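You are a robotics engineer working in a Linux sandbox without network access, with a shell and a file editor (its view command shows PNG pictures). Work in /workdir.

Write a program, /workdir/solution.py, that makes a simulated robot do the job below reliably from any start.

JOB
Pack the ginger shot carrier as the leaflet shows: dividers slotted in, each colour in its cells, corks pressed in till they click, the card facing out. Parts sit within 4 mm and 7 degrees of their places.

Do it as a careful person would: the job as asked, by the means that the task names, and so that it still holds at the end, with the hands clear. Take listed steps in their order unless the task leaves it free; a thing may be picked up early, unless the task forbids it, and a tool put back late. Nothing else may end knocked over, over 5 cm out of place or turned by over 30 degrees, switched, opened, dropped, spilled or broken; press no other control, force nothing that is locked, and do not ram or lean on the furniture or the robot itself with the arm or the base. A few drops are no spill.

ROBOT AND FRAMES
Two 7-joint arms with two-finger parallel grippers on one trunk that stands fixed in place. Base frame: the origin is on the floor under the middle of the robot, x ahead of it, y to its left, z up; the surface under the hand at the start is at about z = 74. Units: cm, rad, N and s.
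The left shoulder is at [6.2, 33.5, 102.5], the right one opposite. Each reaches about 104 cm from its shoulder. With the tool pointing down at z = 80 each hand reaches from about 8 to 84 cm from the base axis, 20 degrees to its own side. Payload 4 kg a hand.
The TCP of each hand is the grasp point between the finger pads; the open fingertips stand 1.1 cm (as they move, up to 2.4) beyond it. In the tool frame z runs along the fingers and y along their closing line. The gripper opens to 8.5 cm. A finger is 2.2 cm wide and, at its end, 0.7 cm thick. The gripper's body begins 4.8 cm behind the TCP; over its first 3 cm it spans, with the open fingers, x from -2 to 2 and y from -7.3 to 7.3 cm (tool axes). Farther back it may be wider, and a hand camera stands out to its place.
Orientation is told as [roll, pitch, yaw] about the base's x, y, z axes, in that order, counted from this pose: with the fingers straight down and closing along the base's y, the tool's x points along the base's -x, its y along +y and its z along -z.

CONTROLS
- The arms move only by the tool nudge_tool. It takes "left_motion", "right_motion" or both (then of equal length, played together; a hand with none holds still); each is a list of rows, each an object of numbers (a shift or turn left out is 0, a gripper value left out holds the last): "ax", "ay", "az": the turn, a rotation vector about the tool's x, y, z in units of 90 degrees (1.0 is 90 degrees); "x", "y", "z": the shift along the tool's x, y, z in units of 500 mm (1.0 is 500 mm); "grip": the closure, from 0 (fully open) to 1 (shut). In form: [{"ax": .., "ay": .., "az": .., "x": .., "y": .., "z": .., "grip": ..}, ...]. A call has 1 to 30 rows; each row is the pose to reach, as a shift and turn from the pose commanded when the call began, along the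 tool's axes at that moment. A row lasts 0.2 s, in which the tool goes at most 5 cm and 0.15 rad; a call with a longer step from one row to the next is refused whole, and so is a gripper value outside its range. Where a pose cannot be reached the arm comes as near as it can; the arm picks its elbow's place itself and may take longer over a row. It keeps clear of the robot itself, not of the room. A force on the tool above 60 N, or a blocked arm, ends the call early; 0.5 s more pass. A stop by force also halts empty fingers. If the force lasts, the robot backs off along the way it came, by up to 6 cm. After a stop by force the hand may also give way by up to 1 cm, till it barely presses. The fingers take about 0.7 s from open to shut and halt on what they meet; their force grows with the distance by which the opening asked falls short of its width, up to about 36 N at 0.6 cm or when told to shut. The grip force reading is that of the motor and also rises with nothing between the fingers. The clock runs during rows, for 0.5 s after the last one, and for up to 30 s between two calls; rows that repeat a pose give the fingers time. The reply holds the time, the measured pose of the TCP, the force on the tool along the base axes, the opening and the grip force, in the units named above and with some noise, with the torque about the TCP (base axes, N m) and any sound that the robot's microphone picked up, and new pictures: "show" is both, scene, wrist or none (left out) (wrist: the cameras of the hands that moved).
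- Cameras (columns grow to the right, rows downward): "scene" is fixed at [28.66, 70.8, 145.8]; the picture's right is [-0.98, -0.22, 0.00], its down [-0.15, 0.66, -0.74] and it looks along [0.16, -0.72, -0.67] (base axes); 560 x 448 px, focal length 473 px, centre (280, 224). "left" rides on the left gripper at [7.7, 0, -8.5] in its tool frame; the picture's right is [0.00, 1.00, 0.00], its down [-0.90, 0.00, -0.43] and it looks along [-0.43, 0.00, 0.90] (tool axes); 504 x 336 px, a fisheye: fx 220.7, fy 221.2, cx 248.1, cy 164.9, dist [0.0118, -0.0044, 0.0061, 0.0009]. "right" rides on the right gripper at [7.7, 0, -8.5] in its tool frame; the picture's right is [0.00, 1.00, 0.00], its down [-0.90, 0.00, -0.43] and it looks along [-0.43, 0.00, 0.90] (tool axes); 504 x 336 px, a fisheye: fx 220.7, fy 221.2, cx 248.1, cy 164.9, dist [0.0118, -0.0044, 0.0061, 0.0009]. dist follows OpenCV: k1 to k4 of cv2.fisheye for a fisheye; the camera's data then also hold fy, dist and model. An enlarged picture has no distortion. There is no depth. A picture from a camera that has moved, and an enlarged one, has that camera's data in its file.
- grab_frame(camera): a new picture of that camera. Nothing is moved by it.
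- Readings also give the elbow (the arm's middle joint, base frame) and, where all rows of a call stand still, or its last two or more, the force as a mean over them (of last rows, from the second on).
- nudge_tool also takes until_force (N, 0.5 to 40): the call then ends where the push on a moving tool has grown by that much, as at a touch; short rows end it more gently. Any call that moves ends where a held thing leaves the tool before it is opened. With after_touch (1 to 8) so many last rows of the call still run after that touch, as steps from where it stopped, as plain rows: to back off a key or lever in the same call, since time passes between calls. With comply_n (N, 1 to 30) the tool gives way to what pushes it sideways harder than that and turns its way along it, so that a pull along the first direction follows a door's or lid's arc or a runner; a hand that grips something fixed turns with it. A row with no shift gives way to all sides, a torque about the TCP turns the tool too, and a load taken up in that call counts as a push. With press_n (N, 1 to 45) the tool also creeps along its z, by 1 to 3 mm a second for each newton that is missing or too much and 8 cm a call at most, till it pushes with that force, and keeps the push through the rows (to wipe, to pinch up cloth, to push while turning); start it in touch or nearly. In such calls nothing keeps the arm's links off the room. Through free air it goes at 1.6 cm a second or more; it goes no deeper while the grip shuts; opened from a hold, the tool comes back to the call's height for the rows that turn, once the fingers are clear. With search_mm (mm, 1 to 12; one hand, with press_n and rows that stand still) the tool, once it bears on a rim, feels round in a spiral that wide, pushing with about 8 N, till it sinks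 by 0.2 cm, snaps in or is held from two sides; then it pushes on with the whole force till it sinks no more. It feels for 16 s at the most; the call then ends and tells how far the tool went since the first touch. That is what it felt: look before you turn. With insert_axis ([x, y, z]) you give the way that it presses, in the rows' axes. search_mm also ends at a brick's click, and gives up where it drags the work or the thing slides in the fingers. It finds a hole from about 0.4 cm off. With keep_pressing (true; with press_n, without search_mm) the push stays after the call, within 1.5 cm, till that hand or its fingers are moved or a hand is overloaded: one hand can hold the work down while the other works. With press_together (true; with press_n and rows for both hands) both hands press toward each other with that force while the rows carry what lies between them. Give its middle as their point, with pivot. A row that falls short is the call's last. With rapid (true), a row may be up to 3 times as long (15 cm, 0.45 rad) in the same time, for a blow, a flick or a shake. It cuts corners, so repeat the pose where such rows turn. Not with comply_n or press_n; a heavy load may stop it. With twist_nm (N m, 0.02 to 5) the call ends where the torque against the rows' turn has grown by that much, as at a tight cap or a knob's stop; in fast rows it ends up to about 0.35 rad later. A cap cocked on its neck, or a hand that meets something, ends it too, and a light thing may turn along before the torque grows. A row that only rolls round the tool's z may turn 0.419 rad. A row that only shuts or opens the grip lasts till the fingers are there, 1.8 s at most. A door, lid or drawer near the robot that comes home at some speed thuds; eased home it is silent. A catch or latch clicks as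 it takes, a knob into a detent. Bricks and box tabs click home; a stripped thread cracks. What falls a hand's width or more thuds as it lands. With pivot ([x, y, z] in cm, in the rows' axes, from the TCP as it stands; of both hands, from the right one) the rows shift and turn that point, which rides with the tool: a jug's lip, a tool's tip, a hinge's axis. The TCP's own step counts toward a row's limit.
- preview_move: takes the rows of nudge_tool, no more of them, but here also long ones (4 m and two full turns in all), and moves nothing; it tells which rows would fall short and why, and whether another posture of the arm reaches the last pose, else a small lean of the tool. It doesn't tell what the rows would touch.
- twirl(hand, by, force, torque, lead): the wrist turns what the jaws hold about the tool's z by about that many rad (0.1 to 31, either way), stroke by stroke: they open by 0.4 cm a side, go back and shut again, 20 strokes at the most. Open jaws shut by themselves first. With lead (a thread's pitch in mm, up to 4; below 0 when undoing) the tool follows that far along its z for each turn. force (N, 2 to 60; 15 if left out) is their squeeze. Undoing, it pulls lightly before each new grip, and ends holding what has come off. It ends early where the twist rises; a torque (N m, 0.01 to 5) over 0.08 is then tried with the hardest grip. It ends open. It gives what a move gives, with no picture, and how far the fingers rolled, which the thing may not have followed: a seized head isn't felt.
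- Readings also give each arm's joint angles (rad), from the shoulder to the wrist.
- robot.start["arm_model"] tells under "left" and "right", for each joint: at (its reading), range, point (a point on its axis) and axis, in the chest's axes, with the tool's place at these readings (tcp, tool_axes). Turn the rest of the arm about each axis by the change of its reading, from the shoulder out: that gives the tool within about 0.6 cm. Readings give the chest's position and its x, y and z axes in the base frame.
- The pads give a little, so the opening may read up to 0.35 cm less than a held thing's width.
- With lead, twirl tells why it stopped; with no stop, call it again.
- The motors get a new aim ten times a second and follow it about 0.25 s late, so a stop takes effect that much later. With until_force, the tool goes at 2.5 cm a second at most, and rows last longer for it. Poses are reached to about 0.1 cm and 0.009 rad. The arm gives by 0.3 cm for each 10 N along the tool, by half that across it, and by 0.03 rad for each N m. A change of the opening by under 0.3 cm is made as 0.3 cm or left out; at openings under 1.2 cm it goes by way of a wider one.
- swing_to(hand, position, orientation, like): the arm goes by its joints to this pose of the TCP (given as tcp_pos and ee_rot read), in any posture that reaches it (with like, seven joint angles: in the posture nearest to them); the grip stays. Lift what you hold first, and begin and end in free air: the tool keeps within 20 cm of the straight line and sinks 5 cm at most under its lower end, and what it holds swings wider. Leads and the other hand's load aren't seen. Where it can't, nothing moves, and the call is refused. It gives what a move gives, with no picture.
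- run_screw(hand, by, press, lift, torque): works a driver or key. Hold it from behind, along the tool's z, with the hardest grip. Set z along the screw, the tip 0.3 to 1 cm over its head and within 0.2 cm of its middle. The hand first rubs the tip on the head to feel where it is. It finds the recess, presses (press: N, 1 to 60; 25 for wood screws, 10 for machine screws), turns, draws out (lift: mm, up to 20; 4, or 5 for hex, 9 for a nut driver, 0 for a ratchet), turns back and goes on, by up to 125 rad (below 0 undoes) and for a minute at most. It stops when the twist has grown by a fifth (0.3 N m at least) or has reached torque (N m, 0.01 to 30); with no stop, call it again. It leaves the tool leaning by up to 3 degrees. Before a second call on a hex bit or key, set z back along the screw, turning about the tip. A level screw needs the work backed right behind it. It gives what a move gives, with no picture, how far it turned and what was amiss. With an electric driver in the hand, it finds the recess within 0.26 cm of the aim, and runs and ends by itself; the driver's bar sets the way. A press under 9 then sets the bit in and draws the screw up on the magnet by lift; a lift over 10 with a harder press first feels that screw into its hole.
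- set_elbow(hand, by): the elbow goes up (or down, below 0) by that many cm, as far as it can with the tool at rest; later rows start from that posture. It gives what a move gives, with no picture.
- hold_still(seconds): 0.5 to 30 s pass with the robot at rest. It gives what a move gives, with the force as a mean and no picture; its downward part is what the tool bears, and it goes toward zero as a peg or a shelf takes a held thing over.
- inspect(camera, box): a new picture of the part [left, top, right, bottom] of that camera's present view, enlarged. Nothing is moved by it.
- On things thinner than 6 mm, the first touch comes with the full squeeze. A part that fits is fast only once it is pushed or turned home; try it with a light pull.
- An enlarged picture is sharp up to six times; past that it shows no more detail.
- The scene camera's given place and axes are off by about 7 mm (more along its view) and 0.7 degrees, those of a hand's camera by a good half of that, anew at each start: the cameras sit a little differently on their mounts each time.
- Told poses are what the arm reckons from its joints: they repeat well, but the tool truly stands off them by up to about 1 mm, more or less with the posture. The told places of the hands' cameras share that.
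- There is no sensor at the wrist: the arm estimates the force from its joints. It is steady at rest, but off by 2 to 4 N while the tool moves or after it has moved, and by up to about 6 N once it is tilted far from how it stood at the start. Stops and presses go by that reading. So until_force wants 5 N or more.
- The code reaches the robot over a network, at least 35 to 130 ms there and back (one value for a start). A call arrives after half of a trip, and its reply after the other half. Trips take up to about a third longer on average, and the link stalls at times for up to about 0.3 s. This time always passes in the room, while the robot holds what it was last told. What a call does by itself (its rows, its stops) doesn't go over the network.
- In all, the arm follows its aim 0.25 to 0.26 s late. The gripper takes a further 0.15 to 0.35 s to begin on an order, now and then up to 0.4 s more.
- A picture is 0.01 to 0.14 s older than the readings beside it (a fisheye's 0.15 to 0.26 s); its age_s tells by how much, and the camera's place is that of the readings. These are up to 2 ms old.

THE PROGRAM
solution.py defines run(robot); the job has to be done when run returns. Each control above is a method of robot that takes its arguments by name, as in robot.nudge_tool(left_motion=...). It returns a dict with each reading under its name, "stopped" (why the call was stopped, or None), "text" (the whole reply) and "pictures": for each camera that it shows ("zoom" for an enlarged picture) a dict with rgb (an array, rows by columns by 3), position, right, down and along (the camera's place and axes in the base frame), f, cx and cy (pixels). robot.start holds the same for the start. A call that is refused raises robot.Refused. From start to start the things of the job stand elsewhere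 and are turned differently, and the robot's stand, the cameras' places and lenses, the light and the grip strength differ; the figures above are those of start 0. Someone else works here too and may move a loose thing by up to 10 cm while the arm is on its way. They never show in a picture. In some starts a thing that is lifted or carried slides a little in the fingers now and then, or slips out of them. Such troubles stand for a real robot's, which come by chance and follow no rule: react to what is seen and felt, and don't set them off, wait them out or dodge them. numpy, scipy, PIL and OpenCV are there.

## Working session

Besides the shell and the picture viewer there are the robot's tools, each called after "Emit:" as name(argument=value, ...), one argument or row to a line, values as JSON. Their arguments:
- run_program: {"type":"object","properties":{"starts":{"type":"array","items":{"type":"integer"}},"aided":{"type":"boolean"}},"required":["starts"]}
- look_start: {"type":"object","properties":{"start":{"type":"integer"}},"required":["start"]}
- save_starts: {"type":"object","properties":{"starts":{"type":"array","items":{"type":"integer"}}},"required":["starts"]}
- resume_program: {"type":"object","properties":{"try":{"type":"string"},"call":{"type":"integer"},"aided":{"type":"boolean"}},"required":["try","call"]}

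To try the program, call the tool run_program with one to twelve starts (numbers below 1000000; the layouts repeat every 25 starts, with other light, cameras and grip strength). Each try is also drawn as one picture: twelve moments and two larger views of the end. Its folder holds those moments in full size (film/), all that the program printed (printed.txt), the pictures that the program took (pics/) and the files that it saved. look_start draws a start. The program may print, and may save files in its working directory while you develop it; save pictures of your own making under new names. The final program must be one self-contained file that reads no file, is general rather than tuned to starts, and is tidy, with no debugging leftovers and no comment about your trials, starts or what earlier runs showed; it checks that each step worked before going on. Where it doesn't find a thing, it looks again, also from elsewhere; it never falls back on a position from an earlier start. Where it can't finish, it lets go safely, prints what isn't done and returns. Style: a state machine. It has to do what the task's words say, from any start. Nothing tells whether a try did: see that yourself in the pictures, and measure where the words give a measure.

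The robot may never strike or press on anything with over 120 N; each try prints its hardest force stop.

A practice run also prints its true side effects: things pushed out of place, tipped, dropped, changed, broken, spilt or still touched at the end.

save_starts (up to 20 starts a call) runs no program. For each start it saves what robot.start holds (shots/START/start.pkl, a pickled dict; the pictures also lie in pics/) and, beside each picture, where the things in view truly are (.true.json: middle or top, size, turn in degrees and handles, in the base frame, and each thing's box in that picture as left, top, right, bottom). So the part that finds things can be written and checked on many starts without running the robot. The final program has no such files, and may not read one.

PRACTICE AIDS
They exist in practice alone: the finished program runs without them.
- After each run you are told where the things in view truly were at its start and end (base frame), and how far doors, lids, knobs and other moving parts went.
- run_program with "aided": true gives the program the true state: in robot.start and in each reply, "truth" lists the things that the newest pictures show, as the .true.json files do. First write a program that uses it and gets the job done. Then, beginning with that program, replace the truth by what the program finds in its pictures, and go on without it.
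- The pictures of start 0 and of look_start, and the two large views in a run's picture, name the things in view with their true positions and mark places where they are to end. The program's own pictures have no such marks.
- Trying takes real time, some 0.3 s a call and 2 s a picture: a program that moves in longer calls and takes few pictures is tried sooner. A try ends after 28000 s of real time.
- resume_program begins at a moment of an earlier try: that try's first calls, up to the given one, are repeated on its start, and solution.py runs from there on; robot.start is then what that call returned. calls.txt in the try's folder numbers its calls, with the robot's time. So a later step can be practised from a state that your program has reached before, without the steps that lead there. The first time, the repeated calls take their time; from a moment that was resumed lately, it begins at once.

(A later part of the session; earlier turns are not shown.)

Emit:
run_program(
  starts=[1,2,3,8,11,12,14,17],
  aided=true,
)

```text
start 1: the program ran to its end; ended at 136 s after 101 calls; force stops 0; side effects: none; picture: runs/011_start1/film.png
truly, at the start (base frame, cm): short divider middle [53.0, 29.0, 78.1], turned -90.0 degrees; short divider middle [53.0, 15.0, 78.1], turned -90.0 degrees; handle divider middle [62.0, 22.0, 81.2], turned -90.0 degrees; ginger shot bottle middle [37.1, -17.5, 79.6], turned 45.0 degrees; ginger shot bottle middle [57.9, 11.1, 79.6], turned 112.0 degrees; turmeric shot bottle middle [53.6, -50.1, 75.9], turned -176.0 degrees; turmeric shot bottle middle [35.5, -26.3, 79.6], turned -109.0 degrees; beetroot shot bottle middle [39.9, 16.8, 79.6], turned -143.0 degrees; beetroot shot bottle middle [33.7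, -37.9, 79.6], turned -164.0 degrees; label card middle [62.5, -4.0, 77.6], turned -90.0 degrees; cork stopper middle [37.3, -2.4, 76.3], turned 157.0 degrees; cork stopper middle [53.2, -26.5, 76.3], turned 5.0 degrees; cork stopper middle [42.8, -24.1, 76.3], turned 127.0 degrees; cork stopper middle [38.5, -44.0, 76.3], turned 134.0 degrees; cork stopper middle [44.8, -32.9, 76.3], turned -141.0 degrees; cork stopper middle [51.6, -37.4, 76.3], turned 73.0 degrees
truly, at the end (base frame, cm): short divider middle [53.0, 29.0, 78.1], turned -90.0 degrees; short divider middle [53.0, 15.0, 78.1], turned -90.0 degrees; handle divider middle [62.0, 22.0, 81.2], turned -90.0 degrees; ginger shot bottle middle [37.1, -17.5, 79.6], turned 44.0 degrees; ginger shot bottle middle [57.9, 11.1, 79.6], turned 112.0 degrees; turmeric shot bottle middle [53.6, -50.1, 75.9], turned -176.0 degrees; turmeric shot bottle middle [35.6, -26.3, 79.6], turned -109.0 degrees; beetroot shot bottle middle [39.9, 16.8, 79.6], turned -143.0 degrees; beetroot shot bottle middle [33.6, -37.9, 79.6], turned -163.0 degrees; label card middle [62.5, -4.0, 77.6], turned -90.0 degrees; cork stopper middle [37.3, -2.4, 76.3], turned 158.0 degrees; cork stopper middle [53.3, -26.4, 76.3], turned 5.0 degrees; cork stopper middle [51.1, -22.5, 76.3], turned 110.0 degrees; cork stopper middle [38.5, -44.0, 76.3], turned 134.0 degrees; cork stopper middle [44.7, -33.0, 76.3], turned -140.0 degrees; cork stopper middle [51.7, -37.4, 76.3], turned 75.0 degrees

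start 2: the program ran to its end; ended at 122 s after 96 calls; force stops 0; side effects: none; picture: runs/011_start2/film.png
truly, at the start (base frame, cm): short divider middle [48.0, 39.0, 78.1], turned -90.0 degrees; short divider middle [48.0, 25.0, 78.1], turned -90.0 degrees; handle divider middle [57.0, 32.0, 81.2], turned -90.0 degrees; ginger shot bottle middle [30.6, 9.9, 79.6], turned -121.0 degrees; ginger shot bottle middle [36.2, 44.9, 79.6], turned 39.0 degrees; turmeric shot bottle middle [29.3, -5.8, 79.6], turned 96.0 degrees; turmeric shot bottle middle [30.8, -13.0, 79.6], turned -176.0 degrees; beetroot shot bottle middle [52.6, 22.3, 79.6], turned -165.0 degrees; beetroot shot bottle middle [49.0, -22.4, 79.6], turned -79.0 degrees; label card middle [57.5, 6.0, 77.6], turned -90.0 degrees; cork stopper middle [38.9, -15.1, 76.3], turned -20.0 degrees; cork stopper middle [26.0, -20.1, 76.3], turned 88.0 degrees; cork stopper middle [33.7, -30.7, 76.3], turned 52.0 degrees; cork stopper middle [38.5, -21.2, 76.3], turned -105.0 degrees; cork stopper middle [42.7, -32.0, 76.3], turned -11.0 degrees; cork stopper middle [63.5, -30.1, 75.2], turned 73.0 degrees
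truly, at the end (base frame, cm): short divider middle [48.0, 39.0, 78.1], turned -90.0 degrees; short divider middle [48.0, 25.0, 78.1], turned -90.0 degrees; handle divider middle [57.0, 32.0, 81.2], turned -90.0 degrees; ginger shot bottle middle [30.6, 9.9, 79.6], turned -121.0 degrees; ginger shot bottle middle [36.2, 44.9, 79.6], turned 39.0 degrees; turmeric shot bottle middle [29.2, -5.8, 79.6], turned 97.0 degrees; turmeric shot bottle middle [30.7, -13.0, 79.6], turned -178.0 degrees; beetroot shot bottle middle [52.6, 22.3, 79.6], turned -165.0 degrees; beetroot shot bottle middle [49.0, -22.4, 79.6], turned -78.0 degrees; label card middle [57.5, 6.0, 77.6], turned -90.0 degrees; cork stopper middle [39.1, -15.1, 76.3], turned -23.0 degrees; cork stopper middle [25.9, -20.1, 76.3], turned 87.0 degrees; cork stopper middle [33.8, -30.6, 76.3], turned 54.0 degrees; cork stopper middle [38.6, -21.3, 76.3], turned -101.0 degrees; cork stopper middle [42.7, -32.0, 76.3], turned -11.0 degrees; cork stopper middle [63.5, -30.1, 75.2], turned 73.0 degrees

start 3: the program ran to its end; ended at 117 s after 84 calls; force stops 0; side effects: none; picture: runs/011_start3/film.png
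truly, at the start (base frame, cm): short divider middle [53.0, 39.0, 78.1], turned -90.0 degrees; short divider middle [53.0, 25.0, 78.1], turned -90.0 degrees; handle divider middle [62.0, 32.0, 81.2], turned -90.0 degrees; ginger shot bottle middle [32.2, -28.2, 79.6], turned 87.0 degrees; ginger shot bottle middle [60.9, 45.6, 79.6], turned 49.0 degrees; turmeric shot bottle middle [54.8, -21.5, 79.6], turned -18.0 degrees; turmeric shot bottle middle [33.3, 1.5, 79.6], turned -119.0 degrees; beetroot shot bottle middle [44.6, 40.8, 79.6], turned 17.0 degrees; beetroot shot bottle middle [35.8, -13.1, 79.6], turned -166.0 degrees; label card middle [62.5, 6.0, 77.6], turned -90.0 degrees; cork stopper middle [72.6, -14.8, 75.2], turned -73.0 degrees; cork stopper middle [53.6, -14.4, 76.3], turned -58.0 degrees; cork stopper middle [51.4, -33.7, 76.3], turned -9.0 degrees; cork stopper middle [57.3, -34.3, 76.3], turned -151.0 degrees; cork stopper middle [46.5, -21.4, 76.3], turned 7.0 degrees; cork stopper middle [68.4, -27.4, 75.3], turned -8.0 degrees
truly, at the end (base frame, cm): short divider middle [53.0, 39.0, 78.1], turned -90.0 degrees; short divider middle [53.0, 25.0, 78.1], turned -90.0 degrees; handle divider middle [62.0, 32.0, 81.2], turned -90.0 degrees; ginger shot bottle middle [32.3, -28.1, 79.6], turned 87.0 degrees; ginger shot bottle middle [60.9, 45.6, 79.6], turned 49.0 degrees; turmeric shot bottle middle [54.8, -21.4, 79.6], turned -19.0 degrees; turmeric shot bottle middle [33.3, 1.5, 79.6], turned -119.0 degrees; beetroot shot bottle middle [44.6, 40.8, 79.6], turned 17.0 degrees; beetroot shot bottle middle [35.8, -13.1, 79.6], turned -164.0 degrees; label card middle [62.5, 6.0, 77.6], turned -90.0 degrees; cork stopper middle [72.6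, -14.8, 75.2], turned -73.0 degrees; cork stopper middle [53.6, -14.3, 76.3], turned -57.0 degrees; cork stopper middle [51.4, -33.7, 76.3], turned -7.0 degrees; cork stopper middle [57.3, -34.3, 76.3], turned -151.0 degrees; cork stopper middle [46.5, -21.5, 76.3], turned 7.0 degrees; cork stopper middle [68.4, -27.4, 75.3], turned -8.0 degrees

start 8: the program ran to its end; ended at 100 s after 77 calls; force stops 0; side effects: none; picture: runs/011_start8/film.png
truly, at the start (base frame, cm): short divider middle [48.0, 34.0, 78.1], turned -90.0 degrees; short divider middle [48.0, 20.0, 78.1], turned -90.0 degrees; handle divider middle [57.0, 27.0, 81.2], turned -90.0 degrees; ginger shot bottle middle [27.9, 5.4, 79.6], turned -120.0 degrees; ginger shot bottle middle [53.0, 38.5, 79.6], turned -106.0 degrees; turmeric shot bottle middle [68.4, -27.3, 75.9], turned -89.0 degrees; turmeric shot bottle middle [31.3, -5.8, 79.6], turned -43.0 degrees; beetroot shot bottle middle [33.1, -13.6, 79.6], turned 162.0 degrees; beetroot shot bottle middle [25.8, -23.6, 79.6], turned 114.0 degrees; label card middle [57.5, 1.0, 77.6], turned -90.0 degrees; cork stopper middle [46.7, -25.5, 76.3], turned 59.0 degrees; cork stopper middle [52.2, -39.5, 76.3], turned 154.0 degrees; cork stopper middle [25.3, -9.9, 76.3], turned 25.0 degrees; cork stopper middle [52.8, -29.3, 76.3], turned -32.0 degrees; cork stopper middle [38.0, -37.5, 76.3], turned 54.0 degrees; cork stopper middle [61.5, -43.0, 75.2], turned -151.0 degrees
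truly, at the end (base frame, cm): short divider middle [48.0, 34.0, 78.1], turned -90.0 degrees; short divider middle [48.0, 20.0, 78.1], turned -90.0 degrees; handle divider middle [57.0, 27.0, 81.2], turned -90.0 degrees; ginger shot bottle middle [27.9, 5.4, 79.6], turned -120.0 degrees; ginger shot bottle middle [53.0, 38.5, 79.6], turned -106.0 degrees; turmeric shot bottle middle [68.4, -27.3, 75.9], turned -89.0 degrees; turmeric shot bottle middle [30.8, -5.6, 79.6], turned -38.0 degrees; beetroot shot bottle middle [33.2, -13.7, 79.6], turned 162.0 degrees; beetroot shot bottle middle [27.2, -29.9, 76.9], turned -168.0 degrees; label card middle [57.5, 1.0, 77.6], turned -90.0 degrees; cork stopper middle [46.6, -25.5, 76.3], turned 61.0 degrees; cork stopper middle [52.2, -39.4, 76.3], turned 154.0 degrees; cork stopper middle [25.2, -10.0, 76.3], turned 21.0 degrees; cork stopper middle [53.0, -29.4, 76.3], turned -32.0 degrees; cork stopper middle [36.3, -28.3, 76.3], turned 58.0 degrees; cork stopper middle [61.5, -43.0, 75.2], turned -151.0 degrees

start 11: the program ran to its end; ended at 125 s after 96 calls; force stops 0; side effects: none; picture: runs/011_start11/film.png
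truly, at the start (base frame, cm): short divider middle [48.0, 34.0, 78.1], turned -90.0 degrees; short divider middle [48.0, 20.0, 78.1], turned -90.0 degrees; handle divider middle [57.0, 27.0, 81.2], turned -90.0 degrees; ginger shot bottle middle [27.3, 7.0, 79.6], turned -109.0 degrees; ginger shot bottle middle [27.1, 27.8, 79.6], turned -119.0 degrees; turmeric shot bottle middle [28.2, -8.6, 79.6], turned 111.0 degrees; turmeric shot bottle middle [29.1, -17.7, 79.6], turned 118.0 degrees; beetroot shot bottle middle [40.5, 21.4, 79.6], turned 115.0 degrees; beetroot shot bottle middle [30.2, -26.1, 79.6], turned 55.0 degrees; label card middle [57.5, 1.0, 77.6], turned -90.0 degrees; cork stopper middle [50.9, -41.4, 75.3], turned 20.0 degrees; cork stopper middle [41.0, -23.1, 76.3], turned -107.0 degrees; cork stopper middle [42.6, -34.9, 76.3], turned 43.0 degrees; cork stopper middle [49.9, -35.9, 76.3], turned -98.0 degrees; cork stopper middle [63.5, -33.6, 75.2], turned -79.0 degrees; cork stopper middle [51.6, -22.3, 76.3], turned 74.0 degrees
truly, at the end (base frame, cm): short divider middle [48.0, 34.0, 78.1], turned -90.0 degrees; short divider middle [48.0, 20.0, 78.1], turned -90.0 degrees; handle divider middle [57.0, 27.0, 81.2], turned -90.0 degrees; ginger shot bottle middle [27.3, 7.0, 79.6], turned -109.0 degrees; ginger shot bottle middle [27.1, 27.8, 79.6], turned -119.0 degrees; turmeric shot bottle middle [28.1, -8.6, 79.6], turned 112.0 degrees; turmeric shot bottle middle [29.2, -17.7, 79.6], turned 118.0 degrees; beetroot shot bottle middle [40.5, 21.4, 79.6], turned 115.0 degrees; beetroot shot bottle middle [30.2, -26.2, 79.6], turned 55.0 degrees; label card middle [57.5, 1.0, 77.6], turned -90.0 degrees; cork stopper middle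 [50.8, -41.4, 75.3], turned 18.0 degrees; cork stopper middle [41.1, -23.1, 76.3], turned -108.0 degrees; cork stopper middle [42.7, -35.0, 76.3], turned 40.0 degrees; cork stopper middle [49.8, -35.9, 76.3], turned -100.0 degrees; cork stopper middle [63.5, -33.6, 75.2], turned -79.0 degrees; cork stopper middle [51.7, -22.2, 76.3], turned 73.0 degrees

start 12: the program ran to its end; ended at 62 s after 65 calls; force stops 0; side effects: none; picture: runs/011_start12/film.png
truly, at the start (base frame, cm): short divider middle [53.0, 29.0, 78.1], turned -90.0 degrees; short divider middle [53.0, 15.0, 78.1], turned -90.0 degrees; handle divider middle [62.0, 22.0, 81.2], turned -90.0 degrees; ginger shot bottle middle [56.2, -27.6, 79.6], turned 6.0 degrees; ginger shot bottle middle [48.9, 20.0, 79.6], turned -156.0 degrees; turmeric shot bottle middle [49.5, -29.9, 79.6], turned -105.0 degrees; turmeric shot bottle middle [30.8, -17.2, 79.6], turned 128.0 degrees; beetroot shot bottle middle [46.0, 26.2, 79.6], turned -15.0 degrees; beetroot shot bottle middle [41.7, -32.1, 79.6], turned 171.0 degrees; label card middle [62.5, -4.0, 77.6], turned -90.0 degrees; cork stopper middle [35.5, -8.1, 76.3], turned -60.0 degrees; cork stopper middle [37.2, -17.0, 76.3], turned -157.0 degrees; cork stopper middle [30.4, -23.6, 76.3], turned 0.0 degrees; cork stopper middle [33.9, -36.8, 76.3], turned 117.0 degrees; cork stopper middle [66.2, -34.6, 76.3], turned 128.0 degrees; cork stopper middle [48.8, -44.0, 76.3], turned -114.0 degrees
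truly, at the end (base frame, cm): short divider middle [53.0, 29.0, 78.1], turned -90.0 degrees; short divider middle [53.0, 15.0, 78.1], turned -90.0 degrees; handle divider middle [62.0, 22.0, 81.2], turned -90.0 degrees; ginger shot bottle middle [56.2, -27.6, 79.6], turned 6.0 degrees; ginger shot bottle middle [48.9, 20.0, 79.6], turned -156.0 degrees; turmeric shot bottle middle [49.5, -29.9, 79.6], turned -105.0 degrees; turmeric shot bottle middle [30.8, -17.1, 79.6], turned 126.0 degrees; beetroot shot bottle middle [46.0, 26.2, 79.6], turned -15.0 degrees; beetroot shot bottle middle [41.7, -32.1, 79.6], turned 171.0 degrees; label card middle [62.5, -4.0, 77.6], turned -90.0 degrees; cork stopper middle [35.5, -8.1, 76.3], turned -60.0 degrees; cork stopper middle [37.1, -17.0, 76.3], turned -159.0 degrees; cork stopper middle [30.4, -23.6, 76.3], turned 0.0 degrees; cork stopper middle [33.9, -36.8, 76.3], turned 117.0 degrees; cork stopper middle [66.2, -34.6, 76.3], turned 128.0 degrees; cork stopper middle [58.0, -41.2, 76.3], turned -114.0 degrees

start 14: the program ran to its end; ended at 143 s after 108 calls; force stops 0; side effects: none; picture: runs/011_start14/film.png
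truly, at the start (base frame, cm): short divider middle [58.0, 34.0, 78.1], turned -90.0 degrees; short divider middle [58.0, 20.0, 78.1], turned -90.0 degrees; handle divider middle [67.0, 27.0, 81.2], turned -90.0 degrees; ginger shot bottle middle [49.1, -20.5, 79.6], turned 142.0 degrees; ginger shot bottle middle [46.5, 24.6, 79.6], turned 89.0 degrees; turmeric shot bottle middle [57.3, -24.5, 79.6], turned -58.0 degrees; turmeric shot bottle middle [39.7, -31.1, 79.6], turned 4.0 degrees; beetroot shot bottle middle [48.1, 18.4, 79.6], turned 179.0 degrees; beetroot shot bottle middle [36.1, -24.4, 79.6], turned -144.0 degrees; label card middle [67.5, 1.0, 77.6], turned -90.0 degrees; cork stopper middle [50.8, -28.7, 76.3], turned -79.0 degrees; cork stopper middle [37.8, -6.9, 76.3], turned 147.0 degrees; cork stopper middle [40.8, -14.5, 76.3], turned 142.0 degrees; cork stopper middle [65.2, -46.7, 75.3], turned 24.0 degrees; cork stopper middle [59.0, -38.6, 76.3], turned -153.0 degrees; cork stopper middle [46.8, -36.4, 76.3], turned -161.0 degrees
truly, at the end (base frame, cm): short divider middle [58.0, 34.0, 78.1], turned -90.0 degrees; short divider middle [58.0, 20.0, 78.1], turned -90.0 degrees; handle divider middle [67.0, 27.0, 81.2], turned -90.0 degrees; ginger shot bottle middle [49.1, -20.4, 79.6], turned 146.0 degrees; ginger shot bottle middle [46.5, 24.6, 79.6], turned 89.0 degrees; turmeric shot bottle middle [57.2, -24.4, 79.6], turned -59.0 degrees; turmeric shot bottle middle [39.9, -31.2, 79.6], turned 5.0 degrees; beetroot shot bottle middle [48.1, 18.4, 79.6], turned 179.0 degrees; beetroot shot bottle middle [36.2, -24.6, 79.6], turned -144.0 degrees; label card middle [67.5, 1.0, 77.6], turned -90.0 degrees; cork stopper middle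 [50.8, -28.6, 76.3], turned -81.0 degrees; cork stopper middle [37.8, -6.9, 76.3], turned 148.0 degrees; cork stopper middle [40.7, -14.5, 76.3], turned 140.0 degrees; cork stopper middle [65.2, -46.7, 75.3], turned 24.0 degrees; cork stopper middle [58.9, -38.5, 76.3], turned -152.0 degrees; cork stopper middle [46.8, -36.4, 76.3], turned -172.0 degrees

start 17: the program ran to its end; ended at 143 s after 108 calls; force stops 0; side effects: none; picture: runs/011_start17/film.png
truly, at the start (base frame, cm): short divider middle [53.0, 39.0, 78.1], turned -90.0 degrees; short divider middle [53.0, 25.0, 78.1], turned -90.0 degrees; handle divider middle [62.0, 32.0, 81.2], turned -90.0 degrees; ginger shot bottle middle [34.4, 2.5, 79.6], turned -33.0 degrees; ginger shot bottle middle [66.3, 34.5, 79.6], turned -174.0 degrees; turmeric shot bottle middle [55.6, -31.3, 79.6], turned 68.0 degrees; turmeric shot bottle middle [40.9, -15.3, 79.6], turned -87.0 degrees; beetroot shot bottle middle [36.1, -4.3, 79.6], turned -67.0 degrees; beetroot shot bottle middle [34.8, -23.4, 79.6], turned 162.0 degrees; label card middle [62.5, 6.0, 77.6], turned -90.0 degrees; cork stopper middle [49.2, -16.8, 76.3], turned -107.0 degrees; cork stopper middle [54.4, -21.6, 76.3], turned -38.0 degrees; cork stopper middle [64.2, -36.3, 75.3], turned 48.0 degrees; cork stopper middle [47.7, -32.5, 76.3], turned 5.0 degrees; cork stopper middle [39.4, -29.8, 76.3], turned -146.0 degrees; cork stopper middle [49.4, -22.2, 76.3], turned 104.0 degrees
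truly, at the end (base frame, cm): short divider middle [53.0, 39.0, 78.1], turned -90.0 degrees; short divider middle [53.0, 25.0, 78.1], turned -90.0 degrees; handle divider middle [62.0, 32.0, 81.2], turned -90.0 degrees; ginger shot bottle middle [34.4, 2.5, 79.6], turned -33.0 degrees; ginger shot bottle middle [66.3, 34.5, 79.6], turned -174.0 degrees; turmeric shot bottle middle [55.6, -31.2, 79.6], turned 68.0 degrees; turmeric shot bottle middle [40.9, -15.3, 79.6], turned -87.0 degrees; beetroot shot bottle middle [36.2, -4.2, 79.6], turned -67.0 degrees; beetroot shot bottle middle [35.0, -23.4, 79.6], turned 162.0 degrees; label card middle [62.5, 6.0, 77.6], turned -90.0 degrees; cork stopper middle [49.1, -16.8, 76.3], turned -108.0 degrees; cork stopper middle [54.4, -21.5, 76.3], turned -39.0 degrees; cork stopper middle [64.2, -36.3, 75.3], turned 48.0 degrees; cork stopper middle [47.8, -32.4, 76.3], turned 4.0 degrees; cork stopper middle [39.4, -29.8, 76.3], turned -145.0 degrees; cork stopper middle [49.4, -22.3, 76.3], turned 104.0 degrees
```

```bash
cd /workdir; for d in $(ls -d runs/* | tail -8); do echo $d; cut -c1-420 $d/log.txt; done
```

```text
runs/011_start1
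ging open 2.47 F 36.8 . [2: [0. 0. 0.] T1 o2.47 None t9.1 []] [3: [0.1 0.  0. ] T1 o2.47 None t9.8 []] .
turm open 2.36 F 36.7 [1: [ 0.  -0.1  0.1] T1 o2.36 None t20.7 []] [2: [ 0.  -0.1  0. ] T1 o2.36 None t22.5 []] [3: [ 0. -0.  0.] T1 o2.36 None t23.3 []] .
beet open 2.36 F 37.5 . . . [4: [-0. -0.  0.] T1 o2.36 None t41.8 []]
cork open 2.81 F 36.5 . . . [4: [ 0.  -0.   0.1] T1 o2.81 None t57.4 []]
cork open 2.81 F 36.7 [1: [ 0.  -0.1  0.1] T1 o2.81 None t69.8 []] [2: [-0.  0.  0.] T1 o2.81 None t71.7 []] . [4: [ 0.1 -0.   0.1] T1 o2.81 None t74.2 []]
MOVED in descent cork stopper [ 42.8 -24.1  76.3] [ 51.2 -22.5  76.3] 63 81.9
cork open 2.81 F 35.8 . . . .
cork open 2.77 F 36.5 . . [3: [-0. -0. -0.] T1 o2.77 None t110.6 []] .
cork open 2.77 F 36.3 . [2: [ 0.  -0.2 -0. ] T0 o2.77 None t128.5 []] [3: [ 0.1 -0.2  0. ] T0 o2.77 None t129.3 []] .
runs/011_start11
turm open 2.48 F 37.1 . . . .
turm open 2.48 F 37.1 . [2: [0. 0. 0.] T1 o2.48 None t20.9 []] [3: [ 0.1 -0.  -0. ] T1 o2.48 None t21.6 []] .
beet open 2.48 F 36.8 . . [3: [-0.1  0.   0.1] T1 o2.48 None t35.7 []] [4: [-0.1 -0.1 -0. ] T1 o2.48 None t37.7 []]
cork open 2.81 F 36.6 . . . .
cork open 2.72 F 36.3 . . . .
cork open 2.75 F 36.7 . [2: [0.  0.  0.1] T1 o2.75 None t84.9 []] . [4: [0.  0.  0.1] T1 o2.75 None t87.7 []]
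cork open 2.72 F 37.3 [1: [-0.   0.  -0.1] T1 o2.72 None t98.5 []] . [3: [0. 0. 0.] T1 o2.72 None t101.2 []] .
cork open 2.75 F 36.4 . . . .
runs/011_start12
ging open 0.0 F 34.6 [1: [  6.8   5.  -15.1] T0 o0.0 None t5.5 []]
turm open 0.0 F 34.9 [1: [  0.5   2.9 -14.9] T0 o0.0 None t9.8 []]
turm open 2.43 F 42.9 . . . [4: [-0.   0.1  0. ] T1 o2.43 None t17.8 []]
beet open 0.0 F 34.3 [1: [ 10.8 -14.   -5.9] T0 o0.0 None t25.1 []]
cork open 0.0 F 34.9 [1: [ -0.5  -5.4 -12.1] T0 o0.0 None t29.8 []]
cork open 2.75 F 42.9 [1: [-0.1 -0.1  0.1] T1 o2.75 None t36.9 []] [2: [-0.1  0.  -0. ] T1 o2.75 None t38.4 []] [3: [-0.  -0.1  0.1] T1 o2.75 None t39.2 []] [4: [-0.1 -0.   0. ] T1 o2.75 None t40.6 []]
cork open 0.0 F 35.2 [1: [ -1.6  -1.2 -12.5] T0 o0.0 None t52.4 []]
cork open 0.0 F 32.7 [1: [ -1.4  -0.1 -12.3] T0 o0.0 None t57.3 []]
MOVED in descent cork stopper [ 48.8 -44.   76.3] [ 58.  -41.2  76.3] 1 60.9
runs/011_start14
ging open 2.48 F 34.7 [1: [-0.   0.1 -0.1] T1 o2.48 None t5.8 []] [2: [ 0.  -0.  -0.2] T1 o2.48 None t7.2 []] . .
turm open 2.36 F 35.3 . . . [4: [-0.1 -0.  -0.1] T1 o2.36 None t23.4 []]
turm open 2.48 F 34.7 . [2: [0. 0. 0.] T1 o2.48 None t36.1 []] [3: [ 0. -0.  0.] T1 o2.48 None t36.9 []] [4: [0.1 0.  0. ] T1 o2.48 None t38.9 []]
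beet open 2.48 F 35.3 [1: [ 0.  -0.1 -0. ] T1 o2.48 None t50.0 []] [2: [-0.  -0.2 -0. ] T1 o2.48 None t52.4 []] [3: [ 0.  -0.1 -0. ] T1 o2.48 None t54.0 []] [4: [ 0.  -0.2 -0. ] T1 o2.48 None t55.6 []]
cork open 2.75 F 34.5 [1: [-0.1 -0.1 -0.1] T1 o2.75 None t66.4 []] . . [4: [ 0. -0. -0.] T1 o2.75 None t70.9 []]
cork open 2.81 F 34.8 [1: [ 0.  -0.   0.1] T1 o2.81 None t83.2 []] . . [4: [-0.  0. -0.] T1 o2.81 None t86.3 []]
cork open 2.81 F 34.6 [1: [-0.  0.  0.] T1 o2.81 None t97.5 []] [2: [-0.   0.1  0. ] T1 o2.81 None t98.8 []] [3: [0.  0.1 0.1] T1 o2.81 None t99.6 []] [4: [-0.1  0.1  0. ] T1 o2.81 None t100.8 []]
cork open 2.81 F 34.7 . [2: [-0. -0. -0.] T1 o2.81 None t115.4 []] [3: [0.  0.1 0. ] T1 o2.81 None t116.3 []] [4: [-0.  0.  0.] T1 o2.81 None t118.8 []]
cork open 2.75 F 34.7 . [2: [ 0.1 -0.   0.1] T1 o2.75 None t133.8 []] . .
runs/011_start17
turm open 2.37 F 38.7 . [2: [-0. -0.  0.] T1 o2.37 None t8.0 []] . .
turm open 2.48 F 39.1 . . . .
beet open 2.44 F 38.5 . . . .
beet open 2.37 F 38.5 [1: [ 0.1 -0.   0. ] T1 o2.37 None t48.9 []] [2: [ 0.  -0.   0.1] T1 o2.37 None t50.5 []] [3: [0.1 0.1 0. ] T1 o2.37 None t51.3 []] [4: [0.  0.1 0.1] T1 o2.37 None t53.0 []]
cork open 2.72 F 39.1 . [2: [ 0.1 -0.1  0. ] T1 o2.72 None t67.0 []] [3: [ 0.1 -0.1  0.1] T1 o2.72 None t67.9 []] [4: [0.1 0.  0.1] T1 o2.72 None t69.3 []]
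cork open 2.8 F 39.2 . . . .
cork open 2.8 F 38.6 . [2: [ 0.1 -0.   0.2] T0 o2.8 None t101.0 []] . .
cork open 2.8 F 38.7 . . [3: [-0.   0.   0.1] T1 o2.8 None t121.8 []] .
cork open 2.8 F 39.2 . [2: [ 0.  -0.1  0.1] T1 o2.8 None t136.5 []] . .
runs/011_start2
turm open 2.48 F 32.3 [1: [ 0.1 -0.   0. ] T1 o2.48 None t6.4 []] . . .
turm open 2.43 F 32.1 . . . .
beet open 2.48 F 31.8 . . [3: [-0.   0.  -0.1] T1 o2.48 None t34.3 []] .
cork open 2.75 F 31.8 [1: [ 0.2 -0.   0.1] T0 o2.75 None t45.5 []] [2: [ 0.2 -0.1  0. ] T0 o2.75 None t46.8 []] [3: [ 0.2 -0.   0. ] T0 o2.75 None t47.5 []] .
cork open 2.8 F 31.8 . . . .
cork open 2.72 F 32.1 . . [3: [0.1 0.1 0. ] T1 o2.72 None t80.2 []] .
cork open 2.75 F 32.0 [1: [ 0.1 -0.   0.1] T1 o2.75 None t94.8 []] [2: [ 0.  0. -0.] T1 o2.75 None t96.3 []] [3: [ 0. -0. -0.] T1 o2.75 None t97.2 []] [4: [ 0.1 -0.1 -0. ] T1 o2.75 None t99.3 []]
cork open 2.8 F 32.1 . . . .
runs/011_start3
ging open 2.49 F 29.1 . . . .
turm open 2.43 F 28.8 . . [3: [-0.1  0.1  0. ] T1 o2.43 None t25.2 []] .
beet open 2.4 F 29.2 . . . .
cork open 2.79 F 29.6 [1: [-0.   0.2  0.1] T0 o2.79 None t53.8 []] [2: [-0.   0.2  0. ] T0 o2.79 None t55.0 []] . .
cork open 2.76 F 29.7 [1: [0.  0.2 0. ] T1 o2.76 None t69.7 []] . . .
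cork open 2.73 F 30.2 . . . .
cork open 2.79 F 29.7 . . . .
runs/011_start8
turm open 2.45 F 36.9 [1: [ -0.5   0.2 -10.9] T0 o0.0 stopped in row 3 (right hand): the held thing left the tool; the commanded pose is now the measured one t6.8 []]
beet open 2.48 F 36.9 [1: [ 0.  -0.1  0. ] T1 o2.48 None t12.3 []] [2: [ 0.  -0.1  0. ] T1 o2.48 None t13.7 []] [3: [-0.  -0.1  0. ] T1 o2.48 None t14.5 []] [4: [-0. -0. -0.] T1 o2.48 None t15.9 []]
beet open 2.48 F 36.5 [1: [  1.4  -6.3 -13.7] T90 o0.0 stopped in row 3 (right hand): the held thing left the tool; the commanded pose is now the measured one t25.7 []]
cork open 2.72 F 36.7 [1: [-0.1 -0.1  0. ] T1 o2.72 None t33.4 []] [2: [-0. -0.  0.] T1 o2.72 None t35.0 []] [3: [-0.1 -0.  -0. ] T1 o2.72 None t35.7 []] [4: [-0.1 -0.1 -0. ] T1 o2.72 None t37.3 []]
cork open 2.79 F 37.0 [1: [0.1 0.1 0.1] T1 o2.79 None t49.2 []] [2: [0.1 0.  0.1] T1 o2.79 None t51.4 []] [3: [ 0.1  0.1 -0. ] T1 o2.79 None t52.1 []] [4: [0.  0.1 0. ] T1 o2.79 None t54.3 []]
cork open 2.75 F 36.5 . [2: [-0.1 -0.   0. ] T1 o2.75 None t67.8 []] . .
cork open 2.72 F 37.1 [1: [ 0.   0.1 -0. ] T1 o2.72 None t82.9 []] [2: [ 0.1 -0.  -0. ] T1 o2.72 None t84.7 []] [3: [0.1 0.  0. ] T1 o2.72 None t85.4 []] [4: [ 0.1 -0.  -0. ] T1 o2.72 None t87.9 []]
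MOVED in descent cork stopper [ 38.  -37.5  76.3] [ 36.3 -28.3  76.3] 0 98.9
```

```bash
cd /workdir; ls; ls dev runs; cat dev/base0.py; cat solution.py | tail -80
```

```text
dev
pics
runs
shots
solution.py
start0
view
dev:
base0.py
crate0.py
crate1.py
fit0.py
geo.py
he0.npy
heL.npy
heR.npy
meas.py
meas2.py
meas3.py
mm.py
mont.py
rect.py
tab.py

runs:
002_start1
004_start7
005_start0
006_start0
007_start0
008_start0
009_start0
010_start0
011_start1
011_start11
011_start12
011_start14
011_start17
011_start2
011_start3
011_start8
import numpy as np, cv2, pickle, time
from scipy.spatial.transform import Rotation as Rot
LOG=open('log.txt','w')
R0=np.diag([-1.,1.,-1.])
def rpy(r=0,p=0,y=0): return Rot.from_euler('xyz',[r,p,y]).as_matrix()@R0
class B:
    def __init__(s,robot):
        s.r=robot; s.last=dict(robot.start); s.log=[]
    def upd(s,r):
        for k,v in r.items():
            if k!='pictures': s.last[k]=v
        return r
    def pose(s,h):
        return np.array(s.last[h+'_tcp_pos']),rpy(*s.last[h+'_ee_rot'])
    def rows(s,h,p,R,grip=None,v=4.5,w=.14):
        p0,Ra=s.pose(h); d=Ra.T@(np.array(p,float)-p0); rv=Rot.from_matrix(Ra.T@R).as_rotvec()
        n=max(1,int(np.ceil(max(np.linalg.norm(d)/v,np.linalg.norm(rv)/w))))
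        out=[]
        for i in range(1,n+1):
            a=i/n
            row=dict(zip(('x','y','z','ax','ay','az'),map(float,list(d*a/50)+list(rv*a/(np.pi/2)))))
            if grip is not None: row['grip']=grip
            out.append(row)
        return out
    def go(s,h,p,R,grip=None,v=4.5,fine=False,**k):
        r=s.upd(s.r.nudge_tool(**{h+'_motion':s.rows(h,p,R,grip,v)},**k))
        pp,RR=s.pose(h)
        print(h,'go',np.round(p,2),'err',np.round(pp-p,2),np.round(Rot.from_matrix(RR@R.T).as_rotvec(),3),'F',s.last[h+'_wrist_force'],'q',s.last[h+'_joint angles'],r['stopped'],'t',s.last['clock'],file=LOG,flush=True)
        if fine: return s.go(h,p,R,grip,v)
        return r
    def grip(s,h,g):
        r=s.upd(s.r.nudge_tool(**{h+'_motion':[{'grip':g}]}))
        print(h,'grip',g,s.last[h+'_opening'],s.last[h+'_finger_force'],s.last['clock']); return r
    def snap(s,cam,box=None,tag=''):
        t=time.time()
        r=s.r.inspect(camera=cam,box=[int(b) for b in box]) if box is not None else s.r.grab_frame(camera=cam)
        p=r['pictures']['zoom' if box is not None else cam]
        s.log.append(dict(pic=p,cam=cam,box=box,tag=tag,state={k:v for k,v in s.last.items() if k not in('pictures','text','arm_model')},truth=r.get('truth')))

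        return p
    def proj(s,cam,P):
        if cam=='scene':
            c=s.r.start['pictures']['scene']; v=np.array([c['right'],c['down'],c['along']])@(np.array(P)-c['position'])
            return np.array([c['cx'],c['cy']])+c['f']*v[:2]/v[2]
        c=s.r.start['pictures'][cam]; p,R=s.pose(cam)
        t=R.T@(np.array(P)-p)-np.array([7.7,0,-8.5]); v=np.array([[0,1,0],[-.903,0,-.43],[-.43,0,.903]])@t
        th=np.arctan2(np.hypot(*v[:2]),v[2])
        return np.array([c['cx'],c['cy']])+c['f']*th*v[:2]/np.hypot(*v[:2])
    def zoom(s,cam,P,half,tag=''):
        u=s.proj(cam,P); W,H=(560,448) if cam=='scene' else (504,336)
        hw,hh=half,half*H/W
        x=np.clip(u[0],hw,W-hw); y=np.clip(u[1],hh,H-hh)
        return s.snap(cam,[x-hw,y-hh,x+hw,y+hh],tag)
    def save(s,n='log.pkl'): pickle.dump(s.log,open(n,'wb'))
def lookat(P,d,yaw,tilt=0,roll=0):
    R=Rot.from_euler('z',yaw).as_matrix()@Rot.from_euler('xy',[roll,tilt]).as_matrix()@R0
    c=np.array(P)-d*R@np.array([-.3,0,.954])
    return c-R@np.array([7.7,0,-8.5]),R
def still(b,t=.6): b.upd(b.r.hold_still(seconds=t))
        return r
    def pose(s,h):
        return np.array(s.last[h+'_tcp_pos']),rpy(*s.last[h+'_ee_rot'])
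    def rows(s,h,p,R,grip=None,v=4.5,w=.14):
        p0,Ra=s.pose(h); d=Ra.T@(np.array(p,float)-p0); rv=Rot.from_matrix(Ra.T@R).as_rotvec()
        n=max(1,int(np.ceil(max(np.linalg.norm(d)/v,np.linalg.norm(rv)/w))))
        out=[]
        for i in range(1,n+1):
            a=i/n
            row=dict(zip(('x','y','z','ax','ay','az'),map(float,list(d*a/50)+list(rv*a/(np.pi/2)))))
            if grip is not None: row['grip']=grip
            out.append(row)
        return out
    def go(s,h,p,R,grip=None,v=4.5,fine=False,**k):
        r=s.upd(s.r.nudge_tool(**{h+'_motion':s.rows(h,p,R,grip,v)},**k))
        pp,RR=s.pose(h)

        if fine: return s.go(h,p,R,grip,v)
        return r
    def grip(s,h,g):
        r=s.upd(s.r.nudge_tool(**{h+'_motion':[{'grip':g}]}))
        return r
    def snap(s,cam,box=None,tag=''):
        t=time.time()
        r=s.r.inspect(camera=cam,box=[int(b) for b in box]) if box is not None else s.r.grab_frame(camera=cam)
        p=r['pictures']['zoom' if box is not None else cam]
        s.log.append(dict(pic=p,cam=cam,box=box,tag=tag,state={k:v for k,v in s.last.items() if k not in('pictures','text','arm_model')},truth=r.get('truth')))

        return p
    def proj(s,cam,P):
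        if cam=='scene':
            c=s.r.start['pictures']['scene']; v=np.array([c['right'],c['down'],c['along']])@(np.array(P)-c['position'])
            return np.array([c['cx'],c['cy']])+c['f']*v[:2]/v[2]
        c=s.r.start['pictures'][cam]; p,R=s.pose(cam)
        t=R.T@(np.array(P)-p)-np.array([7.7,0,-8.5]); v=np.array([[0,1,0],[-.903,0,-.43],[-.43,0,.903]])@t
        th=np.arctan2(np.hypot(*v[:2]),v[2])
        return np.array([c['cx'],c['cy']])+c['f']*th*v[:2]/np.hypot(*v[:2])
    def zoom(s,cam,P,half,tag=''):
        u=s.proj(cam,P); W,H=(560,448) if cam=='scene' else (504,336)
        hw,hh=half,half*H/W
        x=np.clip(u[0],hw,W-hw); y=np.clip(u[1],hh,H-hh)
        return s.snap(cam,[x-hw,y-hh,x+hw,y+hh],tag)
    def save(s,n='log.pkl'): pickle.dump(s.log,open(n,'wb'))
def lookat(P,d,yaw,tilt=0,roll=0):
    R=Rot.from_euler('z',yaw).as_matrix()@Rot.from_euler('xy',[roll,tilt]).as_matrix()@R0
    c=np.array(P)-d*R@np.array([-.3,0,.954])
    return c-R@np.array([7.7,0,-8.5]),R
def still(b,t=.6): b.upd(b.r.hold_still(seconds=t))
def run(robot):
    b=B(robot); h='right'
    def P(*a): print(*a,file=LOG,flush=True)
    def tr(r=None):
        t=(r or robot.grab_frame(camera=h))['truth']; return t['things'] if isinstance(t,dict) else t
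    T=tr(robot.start)
    def near(n,p,T):
        c=[t for t in T if t['name']==n]
        return min(c,key=lambda t:np.linalg.norm(np.array(t['centre'])-p)) if c else None
    todo=[t for t in T if t['tilt']==0 and ('cork' in t['name'] or 'bottle' in t['name']) and t['centre'][1]<0 and t['centre'][0]<64]
    todo.sort(key=lambda t:'cork' in t['name'])
    for t in todo[:9]:
        c=np.array(t['centre']); n=t['name']; ck='cork' in n
        others=[np.array(o['centre']) for o in T if o is not t and 'bottle' in o['name']]
        def sc(y):
            R=rpy(0,0,y); return min(np.linalg.norm(np.maximum(abs((R.T@(o-c))[:2])-[2,6],0)) for o in others)
        y=max(np.arange(-2.8,0,.3),key=sc); R=rpy(0,0,y)
        if ck and sc(y)<2.5: continue
        b.go(h,[c[0],c[1],92],R,grip=.5); u=near(n,c,tr()); c2=np.array(u['centre'])
        if np.linalg.norm(c2-c)>.2: P('MOVED before hover',n,c,c2,u['tilt'],b.last['clock']); continue
        z=c[2]+(2.4 if ck else 5.4)
        r=b.go(h,[c[0],c[1],z],R,v=2.5,until_force=None) if 0 else b.go(h,[c[0],c[1],z],R,v=2.5)
        u=near(n,c,tr()); c2=np.array(u['centre'])
        if np.linalg.norm(c2-c)>.2: P('MOVED in descent',n,c,c2,u['tilt'],b.last['clock']); b.go(h,[c[0],c[1],95],R); continue
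        b.grip(h,1); out=[f"{n[:4]} open {b.last[h+'_opening']} F {b.last[h+'_finger_force']}"]; lost=False; ref=None
        for p in ([c[0],c[1],96],[45,-5,96],[45,-5,96],[c[0],c[1],96]):
            r=b.go(h,p,R,show='wrist'); u=near(n,b.pose(h)[0]-[0,0,z-c[2]],tr(r)); d=(np.array(u['centre'])-b.pose(h)[0]+[0,0,z-c[2]]).round(1)
            if abs(d).max()>.15 or u['tilt'] or r['stopped']: out.append(f"[{len(out)}: {d} T{u['tilt']} o{b.last[h+'_opening']} {r['stopped']} t{b.last['clock']} {[l for l in r['text'].splitlines() if 'sound' in l or 'heard' in l]}]")
            else: out.append('.')
            if abs(d).max()>3: lost=True; break
        P(*out)
        if not lost: b.go(h,[c[0],c[1],z+.15-d[2]],R,v=2.5); b.grip(h,.5); b.go(h,[c[0],c[1],93],R)
```

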